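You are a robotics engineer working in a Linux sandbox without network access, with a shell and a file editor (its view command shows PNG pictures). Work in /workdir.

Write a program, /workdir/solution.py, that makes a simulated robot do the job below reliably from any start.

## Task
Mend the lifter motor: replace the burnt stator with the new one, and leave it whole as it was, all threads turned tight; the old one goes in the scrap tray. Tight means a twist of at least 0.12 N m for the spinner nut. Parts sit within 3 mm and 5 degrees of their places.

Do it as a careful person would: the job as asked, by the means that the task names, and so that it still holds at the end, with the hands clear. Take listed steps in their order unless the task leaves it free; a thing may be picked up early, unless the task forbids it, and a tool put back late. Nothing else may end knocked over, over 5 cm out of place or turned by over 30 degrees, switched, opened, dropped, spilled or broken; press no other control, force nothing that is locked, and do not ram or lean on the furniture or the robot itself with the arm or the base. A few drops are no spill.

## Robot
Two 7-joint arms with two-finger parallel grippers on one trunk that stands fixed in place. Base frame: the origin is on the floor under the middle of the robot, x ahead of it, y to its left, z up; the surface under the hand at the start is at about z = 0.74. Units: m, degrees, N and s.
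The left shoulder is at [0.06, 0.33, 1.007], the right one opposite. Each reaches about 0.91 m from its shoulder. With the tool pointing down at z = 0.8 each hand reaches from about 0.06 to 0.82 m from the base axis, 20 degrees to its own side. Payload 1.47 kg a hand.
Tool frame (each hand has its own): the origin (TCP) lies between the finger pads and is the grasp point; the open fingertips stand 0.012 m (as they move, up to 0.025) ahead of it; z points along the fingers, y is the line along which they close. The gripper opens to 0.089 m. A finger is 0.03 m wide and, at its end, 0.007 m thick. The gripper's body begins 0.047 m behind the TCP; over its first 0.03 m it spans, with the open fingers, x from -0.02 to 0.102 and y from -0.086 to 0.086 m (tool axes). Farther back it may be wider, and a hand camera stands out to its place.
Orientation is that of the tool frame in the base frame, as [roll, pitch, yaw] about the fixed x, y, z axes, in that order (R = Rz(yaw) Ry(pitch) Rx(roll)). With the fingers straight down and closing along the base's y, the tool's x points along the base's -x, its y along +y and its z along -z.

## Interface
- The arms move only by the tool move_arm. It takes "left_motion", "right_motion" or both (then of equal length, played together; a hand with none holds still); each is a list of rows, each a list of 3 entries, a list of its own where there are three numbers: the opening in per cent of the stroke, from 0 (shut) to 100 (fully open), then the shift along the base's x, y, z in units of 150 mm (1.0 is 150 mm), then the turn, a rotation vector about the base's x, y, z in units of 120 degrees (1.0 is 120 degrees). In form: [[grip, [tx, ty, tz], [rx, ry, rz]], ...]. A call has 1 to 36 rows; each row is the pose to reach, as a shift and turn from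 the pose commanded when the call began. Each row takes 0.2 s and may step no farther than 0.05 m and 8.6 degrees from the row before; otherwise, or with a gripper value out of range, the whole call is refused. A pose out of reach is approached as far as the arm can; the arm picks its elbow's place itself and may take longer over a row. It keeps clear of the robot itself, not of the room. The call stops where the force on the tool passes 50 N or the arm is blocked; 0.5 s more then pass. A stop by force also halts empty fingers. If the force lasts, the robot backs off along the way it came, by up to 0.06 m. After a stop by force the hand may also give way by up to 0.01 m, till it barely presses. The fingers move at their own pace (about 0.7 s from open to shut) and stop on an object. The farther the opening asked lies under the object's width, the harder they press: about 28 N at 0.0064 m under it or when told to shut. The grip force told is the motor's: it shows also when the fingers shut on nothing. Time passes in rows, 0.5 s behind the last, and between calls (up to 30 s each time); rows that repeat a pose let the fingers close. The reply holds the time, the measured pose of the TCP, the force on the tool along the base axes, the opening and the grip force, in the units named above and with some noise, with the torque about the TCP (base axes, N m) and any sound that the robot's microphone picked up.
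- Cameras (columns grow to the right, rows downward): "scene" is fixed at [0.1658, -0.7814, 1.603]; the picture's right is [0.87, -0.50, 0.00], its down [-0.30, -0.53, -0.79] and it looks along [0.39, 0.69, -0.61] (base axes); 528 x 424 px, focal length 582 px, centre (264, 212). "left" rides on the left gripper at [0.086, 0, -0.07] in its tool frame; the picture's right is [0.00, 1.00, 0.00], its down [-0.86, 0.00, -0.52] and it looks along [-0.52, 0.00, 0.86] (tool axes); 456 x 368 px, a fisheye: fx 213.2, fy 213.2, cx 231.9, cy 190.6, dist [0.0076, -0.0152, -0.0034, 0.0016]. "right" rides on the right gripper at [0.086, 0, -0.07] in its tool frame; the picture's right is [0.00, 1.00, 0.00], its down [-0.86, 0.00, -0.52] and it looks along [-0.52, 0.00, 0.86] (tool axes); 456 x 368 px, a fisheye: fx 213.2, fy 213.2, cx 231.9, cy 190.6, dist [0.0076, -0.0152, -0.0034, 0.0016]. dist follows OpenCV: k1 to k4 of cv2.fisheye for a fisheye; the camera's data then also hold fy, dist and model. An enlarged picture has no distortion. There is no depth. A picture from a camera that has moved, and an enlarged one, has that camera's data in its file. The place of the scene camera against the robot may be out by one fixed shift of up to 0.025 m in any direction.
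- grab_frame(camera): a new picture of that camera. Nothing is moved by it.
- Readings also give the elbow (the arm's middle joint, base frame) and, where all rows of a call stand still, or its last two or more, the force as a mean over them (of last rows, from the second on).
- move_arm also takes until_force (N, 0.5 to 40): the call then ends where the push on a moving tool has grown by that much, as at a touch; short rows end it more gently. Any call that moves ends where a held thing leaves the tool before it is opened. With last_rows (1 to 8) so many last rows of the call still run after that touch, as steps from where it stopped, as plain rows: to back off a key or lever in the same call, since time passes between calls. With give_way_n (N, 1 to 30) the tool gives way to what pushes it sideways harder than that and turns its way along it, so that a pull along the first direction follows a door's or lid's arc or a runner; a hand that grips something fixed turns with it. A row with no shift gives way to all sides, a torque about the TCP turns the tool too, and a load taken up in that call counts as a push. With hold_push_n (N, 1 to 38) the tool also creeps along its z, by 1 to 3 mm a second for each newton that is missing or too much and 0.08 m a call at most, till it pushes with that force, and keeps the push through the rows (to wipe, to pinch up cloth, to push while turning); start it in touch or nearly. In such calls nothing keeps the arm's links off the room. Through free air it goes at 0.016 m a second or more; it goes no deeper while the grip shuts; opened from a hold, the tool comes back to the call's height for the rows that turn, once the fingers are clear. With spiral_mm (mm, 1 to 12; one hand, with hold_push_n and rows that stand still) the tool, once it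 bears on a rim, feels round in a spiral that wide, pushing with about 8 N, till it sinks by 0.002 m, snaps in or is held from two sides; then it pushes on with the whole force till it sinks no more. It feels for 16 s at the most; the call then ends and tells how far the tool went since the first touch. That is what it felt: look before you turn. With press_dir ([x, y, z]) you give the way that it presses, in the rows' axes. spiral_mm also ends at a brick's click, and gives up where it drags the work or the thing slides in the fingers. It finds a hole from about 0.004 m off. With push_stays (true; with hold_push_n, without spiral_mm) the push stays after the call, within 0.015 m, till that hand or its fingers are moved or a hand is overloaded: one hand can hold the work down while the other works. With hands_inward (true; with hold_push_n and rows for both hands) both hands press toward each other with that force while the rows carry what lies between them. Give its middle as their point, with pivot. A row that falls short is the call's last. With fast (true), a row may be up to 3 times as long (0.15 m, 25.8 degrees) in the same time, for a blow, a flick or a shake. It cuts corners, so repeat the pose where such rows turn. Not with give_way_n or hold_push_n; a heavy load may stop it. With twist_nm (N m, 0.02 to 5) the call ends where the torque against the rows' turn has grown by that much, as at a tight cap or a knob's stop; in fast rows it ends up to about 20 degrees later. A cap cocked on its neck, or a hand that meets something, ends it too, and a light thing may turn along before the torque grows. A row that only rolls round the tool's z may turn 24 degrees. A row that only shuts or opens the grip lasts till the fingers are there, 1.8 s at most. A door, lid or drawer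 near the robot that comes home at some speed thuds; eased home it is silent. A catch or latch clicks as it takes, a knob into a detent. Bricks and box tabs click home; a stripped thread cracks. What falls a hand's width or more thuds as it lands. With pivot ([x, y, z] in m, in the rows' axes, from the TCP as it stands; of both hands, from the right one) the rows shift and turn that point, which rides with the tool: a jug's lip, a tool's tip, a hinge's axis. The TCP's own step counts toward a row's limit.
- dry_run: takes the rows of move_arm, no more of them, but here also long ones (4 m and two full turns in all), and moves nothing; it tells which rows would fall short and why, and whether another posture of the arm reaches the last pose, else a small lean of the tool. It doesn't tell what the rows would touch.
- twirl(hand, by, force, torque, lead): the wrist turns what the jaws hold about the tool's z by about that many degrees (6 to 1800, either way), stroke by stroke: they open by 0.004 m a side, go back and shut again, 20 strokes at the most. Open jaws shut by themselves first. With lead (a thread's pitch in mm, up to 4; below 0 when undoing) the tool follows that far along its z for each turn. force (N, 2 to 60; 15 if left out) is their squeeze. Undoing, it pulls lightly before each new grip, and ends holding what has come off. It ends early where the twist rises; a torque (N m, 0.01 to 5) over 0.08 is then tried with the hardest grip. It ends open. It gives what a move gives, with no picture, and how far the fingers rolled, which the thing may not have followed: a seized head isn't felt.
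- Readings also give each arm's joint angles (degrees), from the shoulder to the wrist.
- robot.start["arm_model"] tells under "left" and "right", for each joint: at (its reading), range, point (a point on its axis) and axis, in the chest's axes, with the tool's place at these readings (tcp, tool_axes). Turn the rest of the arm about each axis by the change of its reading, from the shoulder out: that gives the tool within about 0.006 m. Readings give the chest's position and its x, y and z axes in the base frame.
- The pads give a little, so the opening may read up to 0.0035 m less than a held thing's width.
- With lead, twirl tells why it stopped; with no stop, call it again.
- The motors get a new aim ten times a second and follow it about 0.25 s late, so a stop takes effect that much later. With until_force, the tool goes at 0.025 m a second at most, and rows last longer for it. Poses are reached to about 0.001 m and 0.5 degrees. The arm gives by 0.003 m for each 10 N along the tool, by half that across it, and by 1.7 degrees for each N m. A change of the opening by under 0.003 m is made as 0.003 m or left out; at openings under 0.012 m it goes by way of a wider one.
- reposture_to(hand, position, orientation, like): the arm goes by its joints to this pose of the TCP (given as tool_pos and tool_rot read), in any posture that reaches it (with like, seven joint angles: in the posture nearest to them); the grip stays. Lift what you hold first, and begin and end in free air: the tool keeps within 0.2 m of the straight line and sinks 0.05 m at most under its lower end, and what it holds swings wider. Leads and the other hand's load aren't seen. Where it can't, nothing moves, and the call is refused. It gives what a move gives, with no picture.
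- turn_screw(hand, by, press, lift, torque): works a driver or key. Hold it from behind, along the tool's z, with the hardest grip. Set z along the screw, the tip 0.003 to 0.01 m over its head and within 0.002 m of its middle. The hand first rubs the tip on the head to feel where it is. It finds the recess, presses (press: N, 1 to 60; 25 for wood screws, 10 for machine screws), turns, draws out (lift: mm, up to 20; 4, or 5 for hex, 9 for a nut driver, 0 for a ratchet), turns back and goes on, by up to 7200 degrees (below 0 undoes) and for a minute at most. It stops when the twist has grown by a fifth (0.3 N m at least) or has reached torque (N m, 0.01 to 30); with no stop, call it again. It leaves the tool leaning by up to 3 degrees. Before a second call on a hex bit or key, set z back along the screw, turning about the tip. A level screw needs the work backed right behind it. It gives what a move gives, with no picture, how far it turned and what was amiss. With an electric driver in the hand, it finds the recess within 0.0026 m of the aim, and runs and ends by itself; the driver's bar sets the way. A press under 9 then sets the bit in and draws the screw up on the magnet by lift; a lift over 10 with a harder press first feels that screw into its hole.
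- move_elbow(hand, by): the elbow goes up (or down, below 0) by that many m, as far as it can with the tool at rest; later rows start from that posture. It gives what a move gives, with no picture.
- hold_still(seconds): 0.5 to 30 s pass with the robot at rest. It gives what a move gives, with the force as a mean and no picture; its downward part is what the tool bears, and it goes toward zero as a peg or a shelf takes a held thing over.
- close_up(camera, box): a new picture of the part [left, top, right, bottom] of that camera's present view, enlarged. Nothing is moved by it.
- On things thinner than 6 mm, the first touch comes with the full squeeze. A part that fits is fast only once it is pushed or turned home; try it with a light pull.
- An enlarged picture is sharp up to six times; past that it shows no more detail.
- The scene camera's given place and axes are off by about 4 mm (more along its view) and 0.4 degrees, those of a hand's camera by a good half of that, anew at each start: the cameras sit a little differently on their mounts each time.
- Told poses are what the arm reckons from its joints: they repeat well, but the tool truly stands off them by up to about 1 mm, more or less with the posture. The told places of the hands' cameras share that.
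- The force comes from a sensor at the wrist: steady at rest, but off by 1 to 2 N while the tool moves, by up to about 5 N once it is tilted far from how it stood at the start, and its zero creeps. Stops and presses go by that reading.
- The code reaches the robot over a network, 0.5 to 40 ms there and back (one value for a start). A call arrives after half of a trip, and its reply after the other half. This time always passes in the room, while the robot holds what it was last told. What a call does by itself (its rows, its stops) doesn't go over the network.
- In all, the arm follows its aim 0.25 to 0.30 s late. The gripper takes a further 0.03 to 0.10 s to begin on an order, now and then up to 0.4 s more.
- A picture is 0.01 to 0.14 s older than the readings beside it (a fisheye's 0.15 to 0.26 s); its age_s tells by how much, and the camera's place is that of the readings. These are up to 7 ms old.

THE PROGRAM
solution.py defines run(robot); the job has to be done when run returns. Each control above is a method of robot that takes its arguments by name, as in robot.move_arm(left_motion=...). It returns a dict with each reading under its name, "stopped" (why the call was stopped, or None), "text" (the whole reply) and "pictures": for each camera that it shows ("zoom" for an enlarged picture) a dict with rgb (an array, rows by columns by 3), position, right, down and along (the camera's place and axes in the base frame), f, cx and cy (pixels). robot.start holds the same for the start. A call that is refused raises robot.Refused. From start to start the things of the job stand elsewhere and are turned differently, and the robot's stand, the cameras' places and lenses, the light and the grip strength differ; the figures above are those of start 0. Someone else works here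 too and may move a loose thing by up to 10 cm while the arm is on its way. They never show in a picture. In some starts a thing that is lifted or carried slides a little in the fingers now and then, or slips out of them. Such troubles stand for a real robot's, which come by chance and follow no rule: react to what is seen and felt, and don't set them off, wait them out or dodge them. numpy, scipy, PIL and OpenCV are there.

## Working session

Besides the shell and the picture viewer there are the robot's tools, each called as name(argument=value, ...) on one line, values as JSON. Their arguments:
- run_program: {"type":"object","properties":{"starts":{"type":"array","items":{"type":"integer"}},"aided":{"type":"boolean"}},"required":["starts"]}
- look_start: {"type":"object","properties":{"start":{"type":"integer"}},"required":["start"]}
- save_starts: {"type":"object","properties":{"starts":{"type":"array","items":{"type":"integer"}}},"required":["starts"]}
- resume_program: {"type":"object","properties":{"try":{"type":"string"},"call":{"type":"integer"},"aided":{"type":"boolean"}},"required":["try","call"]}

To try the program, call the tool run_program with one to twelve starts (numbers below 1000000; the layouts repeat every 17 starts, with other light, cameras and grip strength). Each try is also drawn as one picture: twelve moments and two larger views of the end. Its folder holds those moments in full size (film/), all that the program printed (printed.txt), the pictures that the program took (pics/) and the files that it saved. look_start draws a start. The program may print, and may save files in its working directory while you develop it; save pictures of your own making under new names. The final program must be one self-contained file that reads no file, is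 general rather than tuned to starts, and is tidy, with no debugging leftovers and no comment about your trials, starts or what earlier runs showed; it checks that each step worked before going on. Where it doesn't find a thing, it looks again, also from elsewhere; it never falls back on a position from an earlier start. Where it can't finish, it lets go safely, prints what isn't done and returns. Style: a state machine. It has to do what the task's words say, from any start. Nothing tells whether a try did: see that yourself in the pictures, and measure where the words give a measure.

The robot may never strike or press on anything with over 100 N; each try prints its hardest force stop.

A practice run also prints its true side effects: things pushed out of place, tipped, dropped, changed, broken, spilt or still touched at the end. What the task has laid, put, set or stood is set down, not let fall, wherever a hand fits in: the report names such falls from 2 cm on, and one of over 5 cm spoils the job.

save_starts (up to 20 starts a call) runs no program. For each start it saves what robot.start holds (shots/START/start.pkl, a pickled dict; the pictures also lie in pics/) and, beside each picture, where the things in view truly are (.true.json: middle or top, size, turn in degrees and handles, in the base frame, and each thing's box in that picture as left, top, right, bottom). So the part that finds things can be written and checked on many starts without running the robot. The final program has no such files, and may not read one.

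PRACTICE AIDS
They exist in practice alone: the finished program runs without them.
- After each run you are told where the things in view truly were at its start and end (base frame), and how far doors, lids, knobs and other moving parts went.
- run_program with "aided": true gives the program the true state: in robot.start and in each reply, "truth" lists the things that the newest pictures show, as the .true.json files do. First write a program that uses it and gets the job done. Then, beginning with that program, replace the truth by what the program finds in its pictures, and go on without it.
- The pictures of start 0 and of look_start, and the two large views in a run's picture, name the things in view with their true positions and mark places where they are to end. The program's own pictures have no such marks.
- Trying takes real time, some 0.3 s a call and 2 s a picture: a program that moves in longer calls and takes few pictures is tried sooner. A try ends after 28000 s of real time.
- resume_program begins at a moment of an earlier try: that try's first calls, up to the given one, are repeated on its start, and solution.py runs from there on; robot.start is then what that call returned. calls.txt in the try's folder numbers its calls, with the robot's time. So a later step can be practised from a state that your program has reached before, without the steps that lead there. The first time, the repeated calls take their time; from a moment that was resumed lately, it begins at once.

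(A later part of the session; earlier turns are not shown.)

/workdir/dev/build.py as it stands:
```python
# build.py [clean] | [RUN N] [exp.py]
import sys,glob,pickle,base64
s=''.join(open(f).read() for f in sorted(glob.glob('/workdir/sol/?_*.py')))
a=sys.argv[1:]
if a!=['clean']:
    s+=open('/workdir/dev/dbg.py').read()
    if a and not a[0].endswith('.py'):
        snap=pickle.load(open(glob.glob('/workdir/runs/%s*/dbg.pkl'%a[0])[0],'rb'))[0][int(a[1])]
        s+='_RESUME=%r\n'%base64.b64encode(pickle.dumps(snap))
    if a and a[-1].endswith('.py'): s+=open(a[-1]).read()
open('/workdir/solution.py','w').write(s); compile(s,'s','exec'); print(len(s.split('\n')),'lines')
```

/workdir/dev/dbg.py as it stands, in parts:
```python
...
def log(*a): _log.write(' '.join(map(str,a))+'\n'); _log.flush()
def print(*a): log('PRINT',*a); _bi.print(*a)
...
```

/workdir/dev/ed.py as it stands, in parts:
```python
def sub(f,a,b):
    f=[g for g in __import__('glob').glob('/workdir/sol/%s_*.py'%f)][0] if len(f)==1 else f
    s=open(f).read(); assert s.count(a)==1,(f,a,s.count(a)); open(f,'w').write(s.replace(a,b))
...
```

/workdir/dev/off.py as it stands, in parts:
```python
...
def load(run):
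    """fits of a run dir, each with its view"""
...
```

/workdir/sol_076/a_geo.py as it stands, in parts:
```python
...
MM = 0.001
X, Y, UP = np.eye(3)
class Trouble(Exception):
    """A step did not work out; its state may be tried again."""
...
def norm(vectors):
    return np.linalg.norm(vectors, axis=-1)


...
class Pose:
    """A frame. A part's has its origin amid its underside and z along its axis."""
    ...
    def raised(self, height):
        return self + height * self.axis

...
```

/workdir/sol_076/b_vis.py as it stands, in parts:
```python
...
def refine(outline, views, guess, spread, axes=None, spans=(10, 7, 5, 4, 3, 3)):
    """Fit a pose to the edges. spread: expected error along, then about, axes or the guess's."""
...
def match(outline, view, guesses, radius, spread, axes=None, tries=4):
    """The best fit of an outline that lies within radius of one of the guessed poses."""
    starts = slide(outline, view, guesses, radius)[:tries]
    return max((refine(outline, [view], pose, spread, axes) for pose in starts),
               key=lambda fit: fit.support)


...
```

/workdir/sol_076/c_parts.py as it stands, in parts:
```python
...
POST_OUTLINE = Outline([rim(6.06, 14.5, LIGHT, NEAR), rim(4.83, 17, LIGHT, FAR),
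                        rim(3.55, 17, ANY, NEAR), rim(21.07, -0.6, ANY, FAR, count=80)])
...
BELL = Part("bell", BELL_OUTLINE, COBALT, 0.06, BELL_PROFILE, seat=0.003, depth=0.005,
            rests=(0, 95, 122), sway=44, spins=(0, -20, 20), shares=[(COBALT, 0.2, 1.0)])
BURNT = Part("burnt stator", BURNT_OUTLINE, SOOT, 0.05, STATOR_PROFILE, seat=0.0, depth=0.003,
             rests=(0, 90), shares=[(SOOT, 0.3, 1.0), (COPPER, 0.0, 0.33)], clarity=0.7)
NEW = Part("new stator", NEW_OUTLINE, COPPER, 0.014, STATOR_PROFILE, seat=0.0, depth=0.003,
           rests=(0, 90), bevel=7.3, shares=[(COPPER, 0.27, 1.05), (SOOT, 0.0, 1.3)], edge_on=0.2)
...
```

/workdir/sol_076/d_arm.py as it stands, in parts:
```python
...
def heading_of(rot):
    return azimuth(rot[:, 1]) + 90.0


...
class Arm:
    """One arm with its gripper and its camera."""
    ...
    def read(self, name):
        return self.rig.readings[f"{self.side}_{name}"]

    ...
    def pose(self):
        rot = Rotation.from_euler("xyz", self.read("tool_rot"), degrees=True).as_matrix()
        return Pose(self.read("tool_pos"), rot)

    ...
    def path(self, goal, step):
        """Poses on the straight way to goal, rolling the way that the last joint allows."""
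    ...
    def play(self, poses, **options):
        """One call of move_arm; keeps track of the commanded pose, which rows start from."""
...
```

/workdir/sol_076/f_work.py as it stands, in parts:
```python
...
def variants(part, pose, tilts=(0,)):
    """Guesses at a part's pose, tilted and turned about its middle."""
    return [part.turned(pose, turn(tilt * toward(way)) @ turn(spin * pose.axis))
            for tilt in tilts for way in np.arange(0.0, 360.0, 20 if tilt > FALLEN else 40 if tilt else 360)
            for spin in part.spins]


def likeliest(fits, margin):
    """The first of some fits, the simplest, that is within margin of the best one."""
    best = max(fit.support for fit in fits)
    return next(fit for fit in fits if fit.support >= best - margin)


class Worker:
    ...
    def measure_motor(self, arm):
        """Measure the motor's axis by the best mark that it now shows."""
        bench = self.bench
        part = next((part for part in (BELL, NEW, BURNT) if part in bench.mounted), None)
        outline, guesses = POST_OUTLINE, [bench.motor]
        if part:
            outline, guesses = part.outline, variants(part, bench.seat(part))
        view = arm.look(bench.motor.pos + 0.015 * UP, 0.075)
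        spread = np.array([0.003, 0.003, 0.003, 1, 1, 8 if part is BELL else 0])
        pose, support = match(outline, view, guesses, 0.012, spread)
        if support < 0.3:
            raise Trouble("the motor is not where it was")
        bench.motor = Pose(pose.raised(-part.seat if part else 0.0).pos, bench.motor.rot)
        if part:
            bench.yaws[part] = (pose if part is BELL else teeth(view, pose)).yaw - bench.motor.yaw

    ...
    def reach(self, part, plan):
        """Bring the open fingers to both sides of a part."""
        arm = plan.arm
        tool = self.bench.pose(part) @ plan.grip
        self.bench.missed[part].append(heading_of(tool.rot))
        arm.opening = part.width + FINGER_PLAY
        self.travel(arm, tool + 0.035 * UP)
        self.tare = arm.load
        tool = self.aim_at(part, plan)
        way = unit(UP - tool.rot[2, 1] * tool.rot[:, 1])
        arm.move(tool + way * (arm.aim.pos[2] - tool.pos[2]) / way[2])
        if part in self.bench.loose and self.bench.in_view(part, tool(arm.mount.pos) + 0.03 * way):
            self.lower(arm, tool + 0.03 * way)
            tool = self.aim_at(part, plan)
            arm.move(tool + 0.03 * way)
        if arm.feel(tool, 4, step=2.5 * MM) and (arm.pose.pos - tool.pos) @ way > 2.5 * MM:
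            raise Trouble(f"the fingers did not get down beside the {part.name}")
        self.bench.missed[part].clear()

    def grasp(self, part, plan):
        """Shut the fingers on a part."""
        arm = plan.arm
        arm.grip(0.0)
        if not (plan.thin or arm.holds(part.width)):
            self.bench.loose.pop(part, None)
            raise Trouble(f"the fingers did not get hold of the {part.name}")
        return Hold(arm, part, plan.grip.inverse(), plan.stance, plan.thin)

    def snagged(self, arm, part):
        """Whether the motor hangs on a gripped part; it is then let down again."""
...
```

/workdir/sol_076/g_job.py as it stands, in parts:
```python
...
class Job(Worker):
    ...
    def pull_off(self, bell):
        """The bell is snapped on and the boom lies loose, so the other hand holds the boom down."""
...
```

```bash
cd /workdir && cat > dev/t_mm2.py <<'EOF'
exec(open('dev/off.py').read())
import os,collections
from multiprocessing import Pool
PARTS={'burnt stator':BURNT,'new stator':NEW,'bell':BELL,'post':None}
TN={'bell':'motor bell'}
def new(outline,view,guesses,spread):
    starts=[g.raised(r) for g in guesses for r in (0,-0.003,0.003,-0.006,0.006)]
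    rough=match(outline,view,starts,0.012,spread*[1,1,0.07,1,1,1],tries=6)
    return refine(outline,[view],rough.pose,spread,spans=(4,3,3))
def new2(outline,view,guesses,spread):
    return likeliest([match(outline,view,guesses,0.012,spread*[1,1,give,1,1,1]) for give in (1,0.07)],0.05)
def work(d):
    out=[]
    try: fits=load(d)
    except Exception as e: return out
    for f in fits:
        if f['by']=='measure_motor' and 'guess' in f:
            part=PARTS[f['name']]; g=Pose(*f['guess']); v=f['view']
            outline=part.outline if part else POST_OUTLINE
            guesses=variants(part,g) if part else [g]
            spread=np.array([0.003,0.003,0.003,1,1,8 if part is BELL else 0])
            a=match(outline,v,guesses,0.012,spread); b=new(outline,v,guesses,spread); c=new2(outline,v,guesses,spread)
            o=f['truth'].get(TN.get(f['name'],f['name']))
            tr=np.array(o['centre'])-part.height/2*UP if o and part else g.pos
            out.append((f['run'],f['n'],f['name'],bool(o),[(x.support,(x.pose.pos-tr)/MM) for x in (a,b,c)]))
    return out
ds=[d for d in sorted(glob.glob('/workdir/runs/0[5-7]*')) if os.path.exists(d+'/dbg.pkl')]
with Pool(8) as p: R=sum(p.map(work,ds),[])
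print(len(R))
for nm in PARTS:
  for tr in True,False:
    rs=[r for r in R if r[2]==nm and r[3]==tr]
    if not rs: continue
    print(nm,tr,len(rs))
    for k in range(3):
        s=np.array([r[4][k][0] for r in rs]); e=np.array([r[4][k][1] for r in rs])
        print('   ',k,'sup',np.percentile(s,[0,10,50]).round(2),'xy',np.percentile(norm(e[:,:2]),[50,90,100]).round(2),'z',np.percentile(e[:,2],[0,10,50,90,100]).round(2))
for r in R:
    d=norm(r[4][0][1]-r[4][1][1])
    if d>1.2: print(r[:4],[(round(s,2),e.round(1)) for s,e in r[4]])
EOF
nproc; time python dev/t_mm2.py | cut -c1-220; grep -n "missed" sol/*.py
```

```text
2
748
burnt stator True 13
    0 sup [0.41 0.43 0.45] xy [0.85 1.11 1.18] z [-7.69 -7.25 -6.73 -0.43  0.18]
    1 sup [0.58 0.69 0.7 ] xy [0.4  0.7  1.14] z [-1.2  -0.7  -0.12  0.12  0.26]
    2 sup [0.41 0.43 0.46] xy [0.85 1.11 1.18] z [-7.69 -7.25 -6.73 -0.43  0.18]
burnt stator False 32
    0 sup [0.61 0.64 0.71] xy [0.82 1.29 1.83] z [-0.92 -0.65 -0.13  0.51  1.43]
    1 sup [0.6  0.64 0.71] xy [0.82 1.32 1.78] z [-0.77 -0.56 -0.15  0.47  1.79]
    2 sup [0.61 0.64 0.71] xy [0.82 1.29 1.83] z [-0.92 -0.65 -0.13  0.51  1.43]
new stator True 12
    0 sup [0.86 0.87 0.89] xy [0.34 1.04 1.13] z [-1.46 -1.14 -0.35  0.1   0.13]
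    1 sup [0.85 0.87 0.88] xy [0.34 1.03 1.16] z [-1.41 -1.1  -0.37  0.08  0.11]
    2 sup [0.86 0.87 0.89] xy [0.34 1.04 1.13] z [-1.46 -1.14 -0.35  0.1   0.13]
new stator False 44
    0 sup [0.86 0.87 0.89] xy [0.48 1.01 1.33] z [-1.75 -0.76 -0.18  0.63  1.03]
    1 sup [0.86 0.86 0.89] xy [0.5  0.97 1.41] z [-1.97 -0.7  -0.11  0.63  1.  ]
    2 sup [0.86 0.87 0.89] xy [0.48 1.01 1.33] z [-1.75 -0.76 -0.18  0.63  1.03]
bell True 100
    0 sup [0.39 0.41 0.56] xy [0.64 1.23 1.65] z [-1.07 -0.66 -0.07  0.37  1.18]
    1 sup [0.39 0.41 0.56] xy [0.63 1.24 1.65] z [-1.45 -0.64 -0.07  0.36  1.19]
    2 sup [0.39 0.41 0.56] xy [0.64 1.23 1.65] z [-1.07 -0.66 -0.07  0.37  1.18]
bell False 508
    0 sup [0.38 0.4  0.52] xy [0.49 1.17 2.48] z [-1.68 -0.65  0.08  0.85  2.86]
    1 sup [0.38 0.4  0.52] xy [0.49 1.17 2.48] z [-1.85 -0.64  0.09  0.85  2.88]
    2 sup [0.38 0.4  0.52] xy [0.49 1.17 2.48] z [-1.68 -0.65  0.08  0.85  2.86]
post False 39
    0 sup [0.93 0.95 0.99] xy [0.58 1.43 2.4 ] z [-0.85 -0.63  0.    0.72  0.99]
    1 sup [0.95 0.95 1.  ] xy [0.78 1.49 2.65] z [-1.61 -1.18 -0.01  1.24  1.8 ]
    2 sup [0.93 0.95 0.99] xy [0.58 1.43 2.4 ] z [-0.85 -0.63  0.    0.72  0.99]
('051_start500', 159, 'post', False) [(np.float64(0.94), array([-0.2,  0.1,  0.6])), (np.float64(0.98), array([-0.7,  0.3, -0.5])), (np.float64(0.94), array([-0.2,  0.1,  0.6]))]
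('051_start502', 151, 'post', False) [(np.float64(0.96), array([-0. , -0.1, -0. ])), (np.float64(1.0), array([-0.4,  0.2, -1.5])), (np.float64(0.96), array([-0. , -0.1, -0. ]))]
('051_start506', 154, 'post', False) [(np.float64(0.97), array([-0.6,  0.7, -0.4])), (np.float64(0.99), array([-0.9,  0.9, -1.6])), (np.float64(0.97), array([-0.6,  0.7, -0.4]))]
('054_start600', 265, 'bell', False) [(np.float64(0.42), array([-0.6, -0.1, -0.6])), (np.float64(0.41), array([-0.9,  0. , -1.8])), (np.float64(0.42), array([-0.6, -0.1, -0.6]))]
('054_start601', 151, 'post', False) [(np.float64(0.95), array([0.2, 0.7, 0. ])), (np.float64(1.0), array([0.2, 0.2, 1.2])), (np.float64(0.95), array([0.2, 0.7, 0. ]))]
('054_start609', 259, 'bell', False) [(np.float64(0.38), array([-0.5, -0.4, -0.3])), (np.float64(0.4), array([-0.9, -0.3, -1.8])), (np.float64(0.38), array([-0.5, -0.4, -0.3]))]
('056_start611', 367, 'bell', True) [(np.float64(0.51), array([ 0.1, -0.9,  0.5])), (np.float64(0.55), array([-0.3, -1.1, -1.1])), (np.float64(0.51), array([ 0.1, -0.9,  0.5]))]
('076_start1', 124, 'burnt stator', True) [(np.float64(0.45), array([-0.1,  0.8, -6.7])), (np.float64(0.71), array([ 0. ,  0.1, -0.1])), (np.float64(0.7), array([ 0. ,  0.1, -0.6]))]
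('076_start1', 135, 'burnt stator', True) [(np.float64(0.43), array([-0.3,  0.8, -7.3])), (np.float64(0.69), array([ 0.1,  0.1, -0.1])), (np.float64(0.43), array([-0.3,  0.8, -7.3]))]
('076_start1', 145, 'burnt stator', True) [(np.float64(0.45), array([-0.3,  0.9, -7.1])), (np.float64(0.7), array([0.1, 0.3, 0.3])), (np.float64(0.45), array([-0.3,  0.9, -7.1]))]
('076_start1', 155, 'burnt stator', True) [(np.float64(0.46), array([-0.3,  0.9, -7.2])), (np.float64(0.7), array([ 0.2,  0.3, -0.1])), (np.float64(0.46), array([-0.3,  0.9, -7.2]))]
('076_start1', 165, 'burnt stator', True) [(np.float64(0.44), array([-0.1, -0. , -7.7])), (np.float64(0.7), array([ 0.4, -0.6, -0. ])), (np.float64(0.44), array([-0.1, -0. , -7.7]))]
('076_start1', 175, 'burnt stator', True) [(np.float64(0.41), array([-0.1,  1. , -7. ])), (np.float64(0.7), array([ 0.1,  0.4, -0.1])), (np.float64(0.41), array([-0.1,  1. , -7. ]))]
('076_start1', 185, 'burnt stator', True) [(np.float64(0.45), array([-0.3,  1.1, -6.7])), (np.float64(0.7), array([0. , 0.5, 0. ])), (np.float64(0.45), array([-0.3,  1.1, -6.7]))]
('076_start1', 195, 'burnt stator', True) [(np.float64(0.44), array([ 0. ,  0.8, -7.2])), (np.float64(0.7), array([ 0.3,  0.2, -0. ])), (np.float64(0.44), array([ 0. ,  0.8, -7.2]))]
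sol/e_bench.py:85:        self.missed = {part: [] for part in self.yaws}  # headings from which a grip has failed
sol/e_bench.py:188:        return 40 * np.sum(np.abs(wrap(np.subtract.outer(headings, self.missed[part]))) < 50, axis=-1)
sol/f_work.py:336:        self.bench.missed[part].append(heading_of(tool.rot))
sol/f_work.py:349:        self.bench.missed[part].clear()
real	2m25.366s
user	4m30.355s
sys	0m17.086s
```

```bash
cd /workdir && python - <<'EOF'
exec(open('dev/ed.py').read())
sub('f','''        pose, support = match(outline, view, guesses, 0.012, spread)
        if support < 0.3:
            raise Trouble("the motor is not where it was")
''','''        levels = [guess.raised(rise) for guess in guesses for rise in np.arange(-6, 7, 3) * MM]
        level = match(outline, view, levels, 0.012, spread * [1, 1, 0.07, 1, 1, 1], tries=6)
        pose, support = likeliest([match(outline, view, guesses, 0.012, spread),  # may take one rim for another
                                   refine(outline, [view], level.pose, spread, spans=(4, 3, 3))], 0.1)
        if support < 0.3:
            raise Trouble("the motor is not where it was")
''')
sub('f','''            raise Trouble(f"the fingers did not get down beside the {part.name}")
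        self.bench.missed[part].clear()
''','''            raise Trouble(f"the fingers did not get down beside the {part.name}")
        self.bench.missed[part].pop()
''')
sub('f','''            self.bench.loose.pop(part, None)
            raise Trouble(f"the fingers did not get hold of the {part.name}")
''','''            self.bench.loose.pop(part, None)
            self.bench.missed[part].append(heading_of(arm.aim.rot))
            raise Trouble(f"the fingers did not get hold of the {part.name}")
        self.bench.missed[part].clear()
''')
EOF
W=330 dev/lg.sh 076_start4 100 118; cat sol/d_arm.py | sed -n 1,223p
```

```text
 101 FIT measure_motor bell 0.83 [0.6395 0.0297 0.7806] tilt 0.2 yaw 0.1 moved [-0.1 -1.2 -0.1] err [-0.4 -0.3 -0.4] tt 0 yaw -90.0
 102 grip<pull_off<_EXPERIMENT L 4 [0.6393, 0.1152, 0.8692] [150.0, 0.2, 0.2] J7 -14.1 E1.23 F [-0.06, 0.79, -0.65] g 0.0 
 103 move<pull_off<_EXPERIMENT L 4 [0.6396, 0.1139, 0.8695] [150.0, 0.2, 0.2] J7 -13.9 E1.23 F [-0.44, 0.63, -0.25] g 0.0 
 104 feel<lower<pull_off L 20 [0.6392, 0.1137, 0.8045] [150.0, 0.2, 0.2] J7 -19.1 E1.21 F [-0.4, 0.82, -0.44] g 0.0 {'uf': 6} 
 105 feel<pull_off<_EXPERIMENT L 13 [0.6395, 0.1136, 0.7954] [150.0, 0.2, 0.2] J7 -19.7 E1.21 F [-0.7, 0.8, 0.5] g 0.0 {'uf': 4} TOUCH10
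 106 pull_off<_EXPERIMENT<_run_code L 4 [0.6406, 0.1141, 0.7946] [149.7, 0.0, 0.1] J7 -20.2 E1.20 F [-6.3, 3.21, 12.63] g 0.0 
 PLAN bell (63.9, 'right', 'head', 30, 'lean', 45, 'off', -17, 'turn', 0.0)
 108 FIT measure_motor bell 1.00 [0.6394 0.0313 0.7795] tilt 0.1 yaw 0.3 moved [-0.2 1.6 -1.1] err [-0.6 1.3 -0.5] tt 0 yaw -90.0
 109 move<reach<pull_off R 4 [0.6318, 0.027, 0.8701] [-180.0, -45.0, 30.5] J7 19.0 E1.23 F [0.28, -0.04, -0.36] g 0.0521 
 110 feel<reach<pull_off R 27 [0.6318, 0.027, 0.8119] [-180.0, -45.0, 30.5] J7 18.8 E1.20 F [0.49, 0.24, -0.42] g 0.0521 {'uf': 4} 
 111 grip<grasp<pull_off R 4 [0.6316, 0.0268, 0.8122] [180.0, -44.9, 30.4] J7 18.9 E1.20 F [-0.08, -1.04, -0.3] g 0.042 
 112 feel<pull_off<_EXPERIMENT R 21 [0.634, 0.0276, 0.8213] [-180.0, -45.5, 30.4] J7 18.8 E1.21 F [-3.8, -4.9, 6.2] g 0.042 {'uf': 35} STOP stopped in row 8 (left hand): the force on the tool passed its limit at 50 N (the readings are from after the stop); the commanded pose is now the measured one ['heard: pop', 'stops so far: 
 113 feel<lift<pull_off R 6 [0.6324, 0.0272, 0.8218] [-180.0, -45.0, 30.4] J7 18.7 E1.21 F [0.39, 0.12, -0.67] g 0.042 {'uf': 8} ['stops so far: 1, the hardest at 50 N']
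 114 move<lift<pull_off R 9 [0.6326, 0.0271, 0.8686] [-180.0, -45.0, 30.4] J7 18.3 E1.23 F [0.36, 0.24, -0.75] g 0.042 ['stops so far: 1, the hardest at 50 N']
 115 move<pull_off<_EXPERIMENT L 5 [0.6411, 0.1504, 0.855] [149.7, -0.2, 0.2] J7 -18.4 E1.23 F [-0.39, 0.71, -0.18] g 0.0 ['stops so far: 1, the hardest at 50 N']
 118 feel<lower<set_down R 11 [0.5532, 0.1655, 0.8068] [179.9, -44.7, 45.5] J7 15.9 E1.19 F [0.25, 0.57, -0.72] g 0.042 {'uf': 6} ['stops so far: 1, the hardest at 50 N']

# ----------------------------------------------------------------------------- the robot

STROKE = 0.0889
SETTLING_ROWS = 3
FINGER_HALF_WIDTH = 0.015


def fingertip(gap):
    """How far the fingertips stand ahead of the TCP; they swing on 55 mm links."""
    return np.sqrt(0.055 ** 2 - (gap / 2 - 0.009) ** 2) - 0.030


def hand_skin(gap):
    """Points on the fingers, knuckles, body and camera of a gripper, in the tool's frame."""
    tip, inner = fingertip(gap), gap / 2
    boxes = [((-0.015, inner, tip - 0.02), (0.015, inner + 0.0075, tip), 0.006),
             ((-0.015, inner, -0.035), (0.015, inner + 0.015, tip - 0.02), 0.01),
             ((-0.02, 0, -0.077), (0.02, 0.05 + 0.4 * gap, -0.035), 0.014),
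             ((-0.072, 0, -0.15), (0.04, 0.06, -0.095), 0.02),
             ((0.02, 0, -0.12), (0.11, 0.022, -0.047), 0.02)]
    half = np.array([point for low, high, pitch in boxes for point in itertools.product(
        *(np.linspace(a, b, int(np.ceil((b - a) / pitch)) + 1) for a, b in zip(low, high)))])
    return np.concatenate([half, half * [1, -1, 1]])


def tool_rot(heading, lean=0.0):
    """Fingers down and the camera's side toward heading; lean tips the fingers that way."""
    return turn(heading * UP) @ turn(-lean * Y) @ np.diag([1.0, -1.0, -1.0])


def heading_of(rot):
    return azimuth(rot[:, 1]) + 90.0


class Rig:
    """The robot's controls, and its latest readings."""

    def __init__(self, robot):
        self.robot = robot
        self.readings = robot.start
        self.heard = ""

    def call(self, control, **arguments):
        try:
            reply = getattr(self.robot, control)(**arguments)
        except self.robot.Refused as refusal:
            raise Trouble(f"{control} was refused: {refusal}") from refusal
        self.heard += str(reply.get("heard", ""))
        if "left_tool_pos" in reply:
            self.readings = reply
        return reply


class Arm:
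    """One arm with its gripper and its camera."""

    def __init__(self, rig, side):
        self.rig, self.side = rig, side
        start = rig.robot.start
        chest = Pose(start["chest position"], np.array(start["chest axes"]).T)
        model = start["arm_model"][side]
        self.shoulder = chest(model["point"][0])
        self.roll_sense = -np.sign(np.dot(model["axis"][6], model["tool_axes"][2]))
        self.home = Pose(self.shoulder * [1, 1.09, 0] + [0.42, 0, 1.0], tool_rot(0, 15))
        self.posture = [*self.read("joint angles")[:6], 0.0]
        self.cramped = False
        self.aim = self.pose
        self.opening = self.gap
        self.lens = start["pictures"][side]
        lens_axes = np.array([self.lens[name] for name in ("right", "down", "along")]).T
        self.mount = self.pose.inverse() @ Pose(self.lens["position"], lens_axes)
        self.told_mounts = [self.mount.pos]
        self.balance = np.ones(3)

    def read(self, name):
        return self.rig.readings[f"{self.side}_{name}"]

    @property
    def pose(self):
        rot = Rotation.from_euler("xyz", self.read("tool_rot"), degrees=True).as_matrix()
        return Pose(self.read("tool_pos"), rot)

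    @property
    def gap(self):
        return self.read("finger_gap")

    @property
    def last_joint(self):
        return self.roll_sense * self.read("joint angles")[6]

    @property
    def load(self):
        """The weight that hangs on the tool."""
        return -self.rig.readings.get(f"{self.side}_mean force", self.read("wrist_force"))[2]

    def holds(self, width):
        return self.opening == 0 and -3.5 * MM < self.gap - width < 2.5 * MM

    def outward(self, point):
        return azimuth(point - self.shoulder)

    def roll(self, pose):
        """Heading from the outward direction, which is about the last joint's angle."""
        return wrap(heading_of(pose.rot) - self.outward(pose.pos))

    def slack(self, pose):
        """How much farther the arm could stretch at that pose."""
        wrist = pose.raised(-0.247).pos - self.shoulder
        across = norm(np.cross(wrist, pose.axis)) - 0.076
        return 0.649 - np.hypot(wrist @ pose.axis, across)

    def is_at(self, pose, shift, swing):
        reached = self.pose
        return norm(reached.pos - pose.pos) < shift and norm(turn_of(reached.rot @ pose.rot.T)) < swing

    def path(self, goal, step):
        """Poses on the straight way to goal, rolling the way that the last joint allows."""
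        start, joint = self.aim, self.last_joint
        first = self.outward(start.pos) + joint + wrap(self.roll(start) - joint)
        swing = self.outward(goal.pos) + self.roll(goal) - first
        if abs(wrap(swing)) < 2.0:
            swing = wrap(swing)
        bend = turn_of(turn(-swing * UP) @ goal.rot @ start.rot.T)
        shift = goal.pos - start.pos
        count = int(np.ceil(max(norm(shift) / step, (abs(swing) + norm(bend)) / 8.0, 1.0)))
        poses = [Pose(start.pos + part * shift, turn(part * swing * UP) @ turn(part * bend) @ start.rot)
                 for part in np.arange(1, count + 1) / count]
        calls = int(np.ceil(max(count / 32, (abs(swing) + norm(bend)) / 160)))
        return np.array_split(np.array(poses, object), calls)

    def play(self, poses, **options):
        """One call of move_arm; keeps track of the commanded pose, which rows start from."""
        start = self.aim
        rows = [[100.0 * min(self.opening / STROKE, 1.0), ((pose.pos - start.pos) / 0.15).tolist(),
                 (turn_of(pose.rot @ start.rot.T) / 120.0).tolist()] for pose in poses]
        rows += rows[-1:] * SETTLING_ROWS
        reply = self.rig.call("move_arm", **{f"{self.side}_motion": rows}, **options)
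        goal = poses[-1]
        if reply["stopped"]:
            way = unit(goal.pos - start.pos)
            goal = goal + ((self.pose.pos - goal.pos) @ way) * way
        if not self.is_at(goal, 2.5 * MM, 1.5):
            self.aim = self.pose
        else:
            self.aim = goal if options else goal + 0.3 * (self.pose.pos - goal.pos)
        self.cramped |= abs(wrap(self.roll(self.aim) - self.last_joint)) > 90  # the wrist has turned over
        return reply

    def move(self, goal, step=0.04):
        """Move through free air."""
        if norm(goal.pos - self.aim.pos) < 0.3 * MM and norm(turn_of(goal.rot @ self.aim.rot.T)) < 0.3:
            return
        shortfalls = 0
        while shortfalls < 2:
            poses, *later = self.path(goal, step)
            stopped = self.play(poses)["stopped"]
            if stopped:
                raise Trouble(f"the {self.side} arm {stopped}")
            if not self.is_at(poses[-1], 4 * MM, 3.0):
                shortfalls += 1
            elif not later:
                return
        self.cramped = True
        raise Trouble(f"the {self.side} arm fell short of its goal")

    def relax(self):
        """Go home in a posture like the first one, which leaves all joints room."""
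        with suppress(Trouble):
            self.move(Pose([*self.aim.pos[:2], self.home.pos[2]], self.aim.rot))
        angles = Rotation.from_matrix(self.home.rot).as_euler("xyz", degrees=True)
        self.rig.call("reposture_to", hand=self.side, position=self.home.pos.tolist(),
                      orientation=angles.tolist(), like=self.posture)
        self.aim, self.cramped = self.pose, False

    def feel(self, goal, force, step=1.5 * MM):
        """Creep to goal; tells what stopped the hand on the way, if anything did."""
        stops = (self.play(poses, until_force=force)["stopped"] for poses in self.path(goal, step))
        return next(filter(None, stops), None)

    def press(self, force):
        """Push along the fingers for a moment, and ease off again."""
        for push in (force, 1):
            self.play([self.aim] * 5, hold_push_n=push)
            self.aim = self.pose

    def grip(self, opening):
        self.opening = opening
        self.play([self.aim])

    def twirl(self, **arguments):
        reply = self.rig.call("twirl", hand=self.side, **arguments)
        self.aim = self.pose
        self.opening = 0.0 if self.read("grasp_force") > 5 else self.gap
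        return reply

    def calibrate(self):
        """Correct the camera's place on the hand by the fingers; tells whether it sees them both."""
        view = self.look(self.pose(fingertip(self.gap) * UP), 0.12)
        outline, spread = finger_outline(self.gap), np.array([3 * MM] * 3 + [0] * 3)
        guesses = [view.tool + shift * MM * unit(view.tool.pos - view.eye) for shift in range(-15, 16, 3)]
        fit = match(outline, view, guesses, 12 * MM, spread, tries=len(guesses))
        if fit.support < 0.7:
            return False
        self.mount += -view.tool.inverse()(fit.pose.pos)
        return True

    def look(self, point, field):
        """An enlarged picture about a point, showing a square of that width there."""
        ray = (self.pose @ self.mount).inverse()(point)
        off_axis = np.radians(angle_between(ray, UP))
        pixel = [self.lens["cx"], self.lens["cy"]] + self.lens["f"] * off_axis * unit(ray[:2])
        size = np.array(self.lens["rgb"].shape[1::-1])
        half = int(np.clip(self.lens["f"] * np.arctan(field / 2 / norm(ray)), 36, size.min() / 2))
        middle = np.clip(np.round(pixel), half, size - half)
        box = [int(value) for value in np.append(middle - half, middle + half)]
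        picture = self.rig.call("close_up", camera=self.side, box=box)["pictures"]["zoom"]
        # The camera's told place is steadier than the tool's, so the tool is placed from it.
        told = self.pose
        self.told_mounts.append(told.inverse()(picture["position"]))
        tool = Pose(picture["position"] - told.rot @ np.mean(self.told_mounts, axis=0), told.rot)
        return View(picture, tool(self.mount.pos), tool, self.balance)
```

```bash
cd /workdir && grep -E "^STATE" runs/076_start4/log.txt | head -8; cat > dev/x_pull.py <<'EOF'
def _EXPERIMENT(j):
    _f=Arm.feel
    def feel(self,goal,force,step=1.5*MM):
        if force!=35: return _f(self,goal,force,step)
        for k in range(16):
            r=self.play([self.aim+0.0008*UP]); 
            log('PULL',k,'L',r['left_wrist_force'],r['left_tool_pos'],'R',r['right_wrist_force'],r['right_tool_pos'],r.get('heard'),r['stopped'])
            if 'pop' in str(r.get('heard')) or r['stopped']: break
    Arm.feel=feel
    j.pull_off(BELL)
EOF
python dev/build.py 076_start4 $(grep -E "^STATE.*PULL_OFF" runs/076_start4/log.txt | head -1 | cut -d' ' -f2) dev/x_pull.py
```

```text
STATE 0 SURVEY bell t 0.0
STATE 36 UNSCREW spinner nut t 55.0
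STATE 68 LIFT_OFF washer t 249.6
STATE 83 LIFT_OFF propeller t 279.9
STATE 99 PULL_OFF bell t 312.1
STATE 125 SCRAP burnt stator t 368.4
STATE 144 FIT new stator t 407.2
STATE 173 FIT bell t 457.0
2062 lines
```

resume_program(try="076_start4", call=99, aided=true)

```text
start 4: the program ran to its end; ended at 367 s after 27 calls; force stops 0; side effects: none; picture: runs/077_start4/film.png
truly, at the start (base frame, m): new stator middle [0.72, -0.189, 0.756], turned 40.0 degrees; lifter propeller middle [0.64, 0.03, 0.808], turned -90.0 degrees; propeller washer middle [0.64, 0.03, 0.816], turned -90.0 degrees; motor bell middle [0.64, 0.03, 0.804], turned -90.0 degrees; spinner nut middle [0.64, 0.03, 0.832], turned -90.0 degrees; scrap tray top [0.735, -0.081, 0.758], turned -5.0 degrees; motor boom middle [0.64, 0.096, 0.774], turned -90.0 degrees; motor repair board middle [0.64, 0.03, 0.755], turned -90.0 degrees
truly, at the end (base frame, m): new stator middle [0.721, -0.19, 0.756], turned 39.0 degrees; lifter propeller middle [0.69, 0.081, 0.759], turned -89.0 degrees; propeller washer middle [0.551, -0.08, 0.757], turned -106.0 degrees; motor bell middle [0.56, 0.171, 0.777], turned -75.0 degrees; spinner nut middle [0.57, -0.02, 0.766], turned -110.0 degrees; burnt stator middle [0.641, 0.031, 0.785], turned -90.0 degrees; scrap tray top [0.735, -0.081, 0.758], turned -5.0 degrees; motor boom middle [0.641, 0.096, 0.774], turned -90.0 degrees; motor repair board middle [0.64, 0.03, 0.755], turned -90.0 degrees; scrap tray middle [0.735, -0.081, 0.766], turned -5.0 degrees; motor repair leaflet middle [0.906, 0.028, 0.873], turned -87.0 degrees; video plug middle [0.453, 0.658, 0.746], turned 90.0 degrees
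```

```bash
cd /workdir && grep -E "PULL |TOUCH|pull_off<_EXP" runs/077_start4/log.txt | cut -c1-200
```

```text
  102 grip<pull_off<_EXPERIMENT L 4 [0.6391, 0.115, 0.8695] [149.9, 0.1, 0.2] J7 -14.1 E1.23 F [-0.37, 0.96, -0.52] g 0.0   
  103 move<pull_off<_EXPERIMENT L 4 [0.6396, 0.1138, 0.8694] [149.9, 0.1, 0.2] J7 -14.0 E1.23 F [-0.23, 0.9, -0.5] g 0.0   
  106 pull_off<_EXPERIMENT<_run_code L 4 [0.6398, 0.1144, 0.7948] [149.6, 0.0, 0.1] J7 -20.4 E1.20 F [-6.82, 3.14, 12.83] g 0.0   
  112 feel<pull_off<_EXPERIMENT R 4 [0.6319, 0.0266, 0.8124] [179.9, -44.9, 30.6] J7 18.4 E1.20 F [-0.6, -2.12, -0.14] g 0.042   
PULL 0 L [-5.7, 2.7, 12.2] [0.6403, 0.1142, 0.7948] R [-0.5, -2.2, 0.0] [0.6319, 0.0266, 0.8124] None None
  113 feel<pull_off<_EXPERIMENT R 4 [0.632, 0.0266, 0.8124] [179.9, -44.9, 30.6] J7 18.4 E1.20 F [-0.14, -2.16, -2.16] g 0.042   
PULL 1 L [-5.8, 2.7, 12.6] [0.6403, 0.1142, 0.7948] R [-0.3, -2.3, -2.2] [0.632, 0.0266, 0.8124] None None
  114 feel<pull_off<_EXPERIMENT R 4 [0.6324, 0.0266, 0.8125] [179.9, -44.9, 30.7] J7 18.4 E1.20 F [0.74, -2.21, -4.66] g 0.042   
PULL 2 L [-5.6, 2.7, 12.5] [0.6403, 0.1141, 0.7948] R [0.7, -2.3, -4.7] [0.6324, 0.0266, 0.8125] None None
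  115 feel<pull_off<_EXPERIMENT R 4 [0.6329, 0.0271, 0.8189] [179.9, -45.2, 30.6] J7 18.4 E1.21 F [0.49, -1.56, -4.83] g 0.042   ['heard: pop']
PULL 3 L [-4.3, 2.7, 11.7] [0.6407, 0.1142, 0.7947] R [-1.8, -2.4, -0.2] [0.6329, 0.0271, 0.8189] pop None
  118 move<pull_off<_EXPERIMENT L 5 [0.6392, 0.1503, 0.8461] [149.9, 0.1, 0.2] J7 -18.8 E1.23 F [-0.45, 0.67, -0.54] g 0.0   
  119 move<pull_off<_EXPERIMENT L 4 [0.6399, 0.1503, 0.8546] [149.9, 0.1, 0.2] J7 -18.1 E1.23 F [0.07, 0.56, -0.44] g 0.0   
```

```bash
cd /workdir && grep -h "'uf': 35\|'until_force': 35" runs/0[3-7]*/log.txt | sed -e 's/.*J7//' | cut -c1-150 | awk '{$1="";$2="";print}' | sort | awk 'NR%2==0' | head -50; grep -h -c "" /dev/null; grep -l "stops so far" runs/*/log.txt | head -20
```

```text
  F [-0.01, 0.91, 0.52] g 0.042 {'until_force': 35} ['heard: pop']
  F [-0.02, 0.4, -0.77] g 0.042 {'until_force': 35} ['heard: pop']
  F [-0.03, 0.25, -0.4] g 0.0419 {'until_force': 35} ['heard: pop']
  F [-0.08, -0.2, 0.12] g 0.0419 {'until_force': 35} ['heard: pop']
  F [-0.12, 0.2, -0.32] g 0.0418 {'until_force': 35} ['heard: pop']
  F [-0.14, -0.15, 0.34] g 0.0422 {'until_force': 35} ['heard: pop']
  F [-0.19, 0.95, -0.2] g 0.042 {'until_force': 35} ['heard: pop']
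  F [-0.22, -0.11, -1.1] g 0.042 {'until_force': 35} ['heard: pop']
  F [-0.26, -0.11, -0.35] g 0.0422 {'until_force': 35} ['heard: pop']
  F [-0.26, 0.96, -0.17] g 0.042 {'until_force': 35} ['heard: pop']
  F [-0.31, -0.57, -0.53] g 0.0419 {'until_force': 35} ['heard: pop']
  F [-0.37, -0.23, -0.87] g 0.042 {'until_force': 35} ['heard: pop']
  F [-0.39, 0.85, -0.09] g 0.042 {'until_force': 35} ['heard: pop']
  F [-0.41, 0.48, 0.09] g 0.042 {'until_force': 35} ['heard: pop']
  F [-0.46, -0.33, 0.22] g 0.0419 {'until_force': 35} ['heard: pop']
  F [-0.54, 0.79, -1.04] g 0.0422 {'until_force': 35} ['heard: pop']
  F [-0.57, 0.3, -0.57] g 0.042 {'until_force': 35} ['heard: pop']
  F [-0.59, -1.46, -0.33] g 0.042 {'until_force': 35} ['heard: pop']
  F [-0.68, 0.05, -0.3] g 0.0421 {'until_force': 35} ['heard: pop']
  F [-0.75, 0.17, -1.15] g 0.0416 {'until_force': 35} ['heard: pop']
  F [-0.78, -2.38, -0.79] g 0.042 {'until_force': 35} ['heard: pop']
  F [-0.94, -0.23, -0.6] g 0.042 {'until_force': 35} ['heard: pop']
  F [-0.97, -2.46, -0.58] g 0.042 {'until_force': 35}
  F [-1.0, 0.43, 0.45] g 0.0419 {'until_force': 35} ['heard: pop']
  F [-1.06, 1.72, -1.03] g 0.0421 {'until_force': 35} ['heard: pop']
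  F [-2.37, 2.41, 1.27] g 0.042 {'until_force': 35} ['heard: pop']
  F [-3.8, -4.9, 6.2] g 0.042 {'until_force': 35} STOP stopped in row 8 (left hand): the force on the tool passed its limit at 50 N (the rea
  F [0.01, 0.39, -0.64] g 0.0421 {'until_force': 35} ['heard: pop']
  F [0.03, -0.44, -0.1] g 0.0419 {'until_force': 35} ['heard: pop']
  F [0.08, 0.13, -0.45] g 0.042 {'until_force': 35} ['heard: pop']
  F [0.1, 0.4, -1.08] g 0.0419 {'until_force': 35} ['heard: pop']
  F [0.18, 1.08, -0.11] g 0.042 {'until_force': 35} ['heard: pop']
  F [0.24, 0.26, -0.48] g 0.0416 {'until_force': 35} ['heard: pop']
  F [0.28, -0.32, -1.16] g 0.042 {'until_force': 35} ['heard: pop']
  F [0.31, -0.04, -0.39] g 0.042 {'until_force': 35} ['heard: pop']
  F [0.37, 0.48, -0.27] g 0.042 {'until_force': 35} ['heard: pop']
  F [0.41, 0.0, -0.5] g 0.042 {'until_force': 35} ['heard: pop']
  F [0.47, -0.18, -0.53] g 0.042 {'until_force': 35} ['heard: pop']
  F [0.48, 0.98, -0.28] g 0.042 {'until_force': 35} ['heard: pop']
  F [0.52, -0.19, -0.65] g 0.042 {'until_force': 35} ['heard: pop']
  F [0.55, -0.4, -0.44] g 0.042 {'until_force': 35} ['heard: pop']
  F [0.66, 2.24, 0.13] g 0.042 {'until_force': 35}
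  F [0.89, 2.31, 0.12] g 0.042 {'until_force': 35} ['heard: pop']
  F [0.9, 0.85, -0.22] g 0.042 {'until_force': 35} ['heard: pop']
  F [1.03, -0.76, 1.06] g 0.042 {'until_force': 35} ['heard: pop']
  F [1.12, -0.25, -0.13] g 0.0421 {'until_force': 35} ['heard: pop']
  F [1.16, 0.25, -2.88] g 0.0422 {'until_force': 35} ['heard: pop']
  F [1.89, -1.46, 0.95] g 0.0418 {'until_force': 35} ['heard: pop']
0
runs/020_start14/log.txt
runs/049_start410/log.txt
runs/076_start4/log.txt
```

```bash
cd /workdir && grep -n "pop" runs/076_start4/calls.txt | head -3 | cut -c1-400; sed -n 112,114p runs/076_start4/calls.txt | cut -c1-300; ls runs/076_start4/film | head -20
```

```text
112 341.4 s move_arm
113 343.1 s move_arm
114 345.5 s move_arm
00_0s.png
01_27s.png
02_47s.png
03_131s.png
04_237s.png
05_285s.png
06_359s.png
07_425s.png
08_530s.png
09_664s.png
10_778s.png
11_935s.png
```

```bash
cd /workdir && grep -h "passed its limit" runs/049_start410/log.txt runs/020_start14/log.txt | cut -c1-330; python dev/build.py 076_start1 121
```

```text
  108 feel<pull_off<_run_code R 21 [0.6851, 0.0811, 0.8249] [-179.8, -46.1, 30.3] J7 -0.2 E1.17 F [-1.0, 0.4, 7.0] g 0.042 {'until_force': 35} STOP stopped in row 9 (left hand): the force on the tool passed its limit at 50 N (the readings are from after the stop); the commanded pose is now the measured one ['heard: pop', 'stops 
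  101 feel<pull_off<_run_code R 17 [0.6841, 0.1765, 0.8241] [179.5, -45.5, 45.8] J7 5.6 F [0.6, 0.0, -0.1] g 0.042 {'until_force': 35} STOP stopped in row 10 (left hand): the force on the tool passed its limit at 50 N (the readings are from after the stop); the commanded pose is now the measured one ['heard: pop', 'stops so far:
2052 lines
```

resume_program(try="076_start1", call=121, aided=true)

```text
start 1: the program ran to its end; ended at 789 s after 164 calls; force stops 0; side effects: none; picture: runs/078_start1/film.png
truly, at the start (base frame, m): new stator middle [0.708, 0.103, 0.761], turned 44.0 degrees; lifter propeller middle [0.74, 0.18, 0.808], turned -90.0 degrees; propeller washer middle [0.74, 0.18, 0.816], turned -90.0 degrees; motor bell middle [0.74, 0.18, 0.804], turned -90.0 degrees; spinner nut middle [0.74, 0.18, 0.832], turned -90.0 degrees; scrap tray top [0.751, -0.054, 0.754], turned -57.0 degrees; motor boom middle [0.74, 0.245, 0.774], turned -90.0 degrees; motor repair board middle [0.74, 0.18, 0.755], turned -90.0 degrees
truly, at the end (base frame, m): new stator middle [0.74, 0.181, 0.785], turned 119.0 degrees; lifter propeller middle [0.741, 0.181, 0.808], turned -90.0 degrees; propeller washer middle [0.74, 0.181, 0.816], turned -82.0 degrees; motor bell middle [0.74, 0.181, 0.804], turned -90.0 degrees; spinner nut middle [0.74, 0.181, 0.832], turned 2.0 degrees; burnt stator middle [0.752, -0.058, 0.76], turned -88.0 degrees; scrap tray top [0.751, -0.056, 0.754], turned -58.0 degrees; orange crew t-shirt middle [0.498, -0.4, 0.77], its own corners (two of the hem, then the upper outer ends) [[0.421, -0.379, 0.742], [0.487, -0.429, 0.745], [0.486, -0.486, 0.741], [0.443, -0.311, 0.741]], the middle of its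 top edge [0.597, -0.425, 0.749], 18% lying open; motor boom middle [0.74, 0.246, 0.774], turned -90.0 degrees; motor repair board middle [0.74, 0.18, 0.755], turned -90.0 degrees
The motor is mended, and the burnt stator lies in the scrap tray.
```

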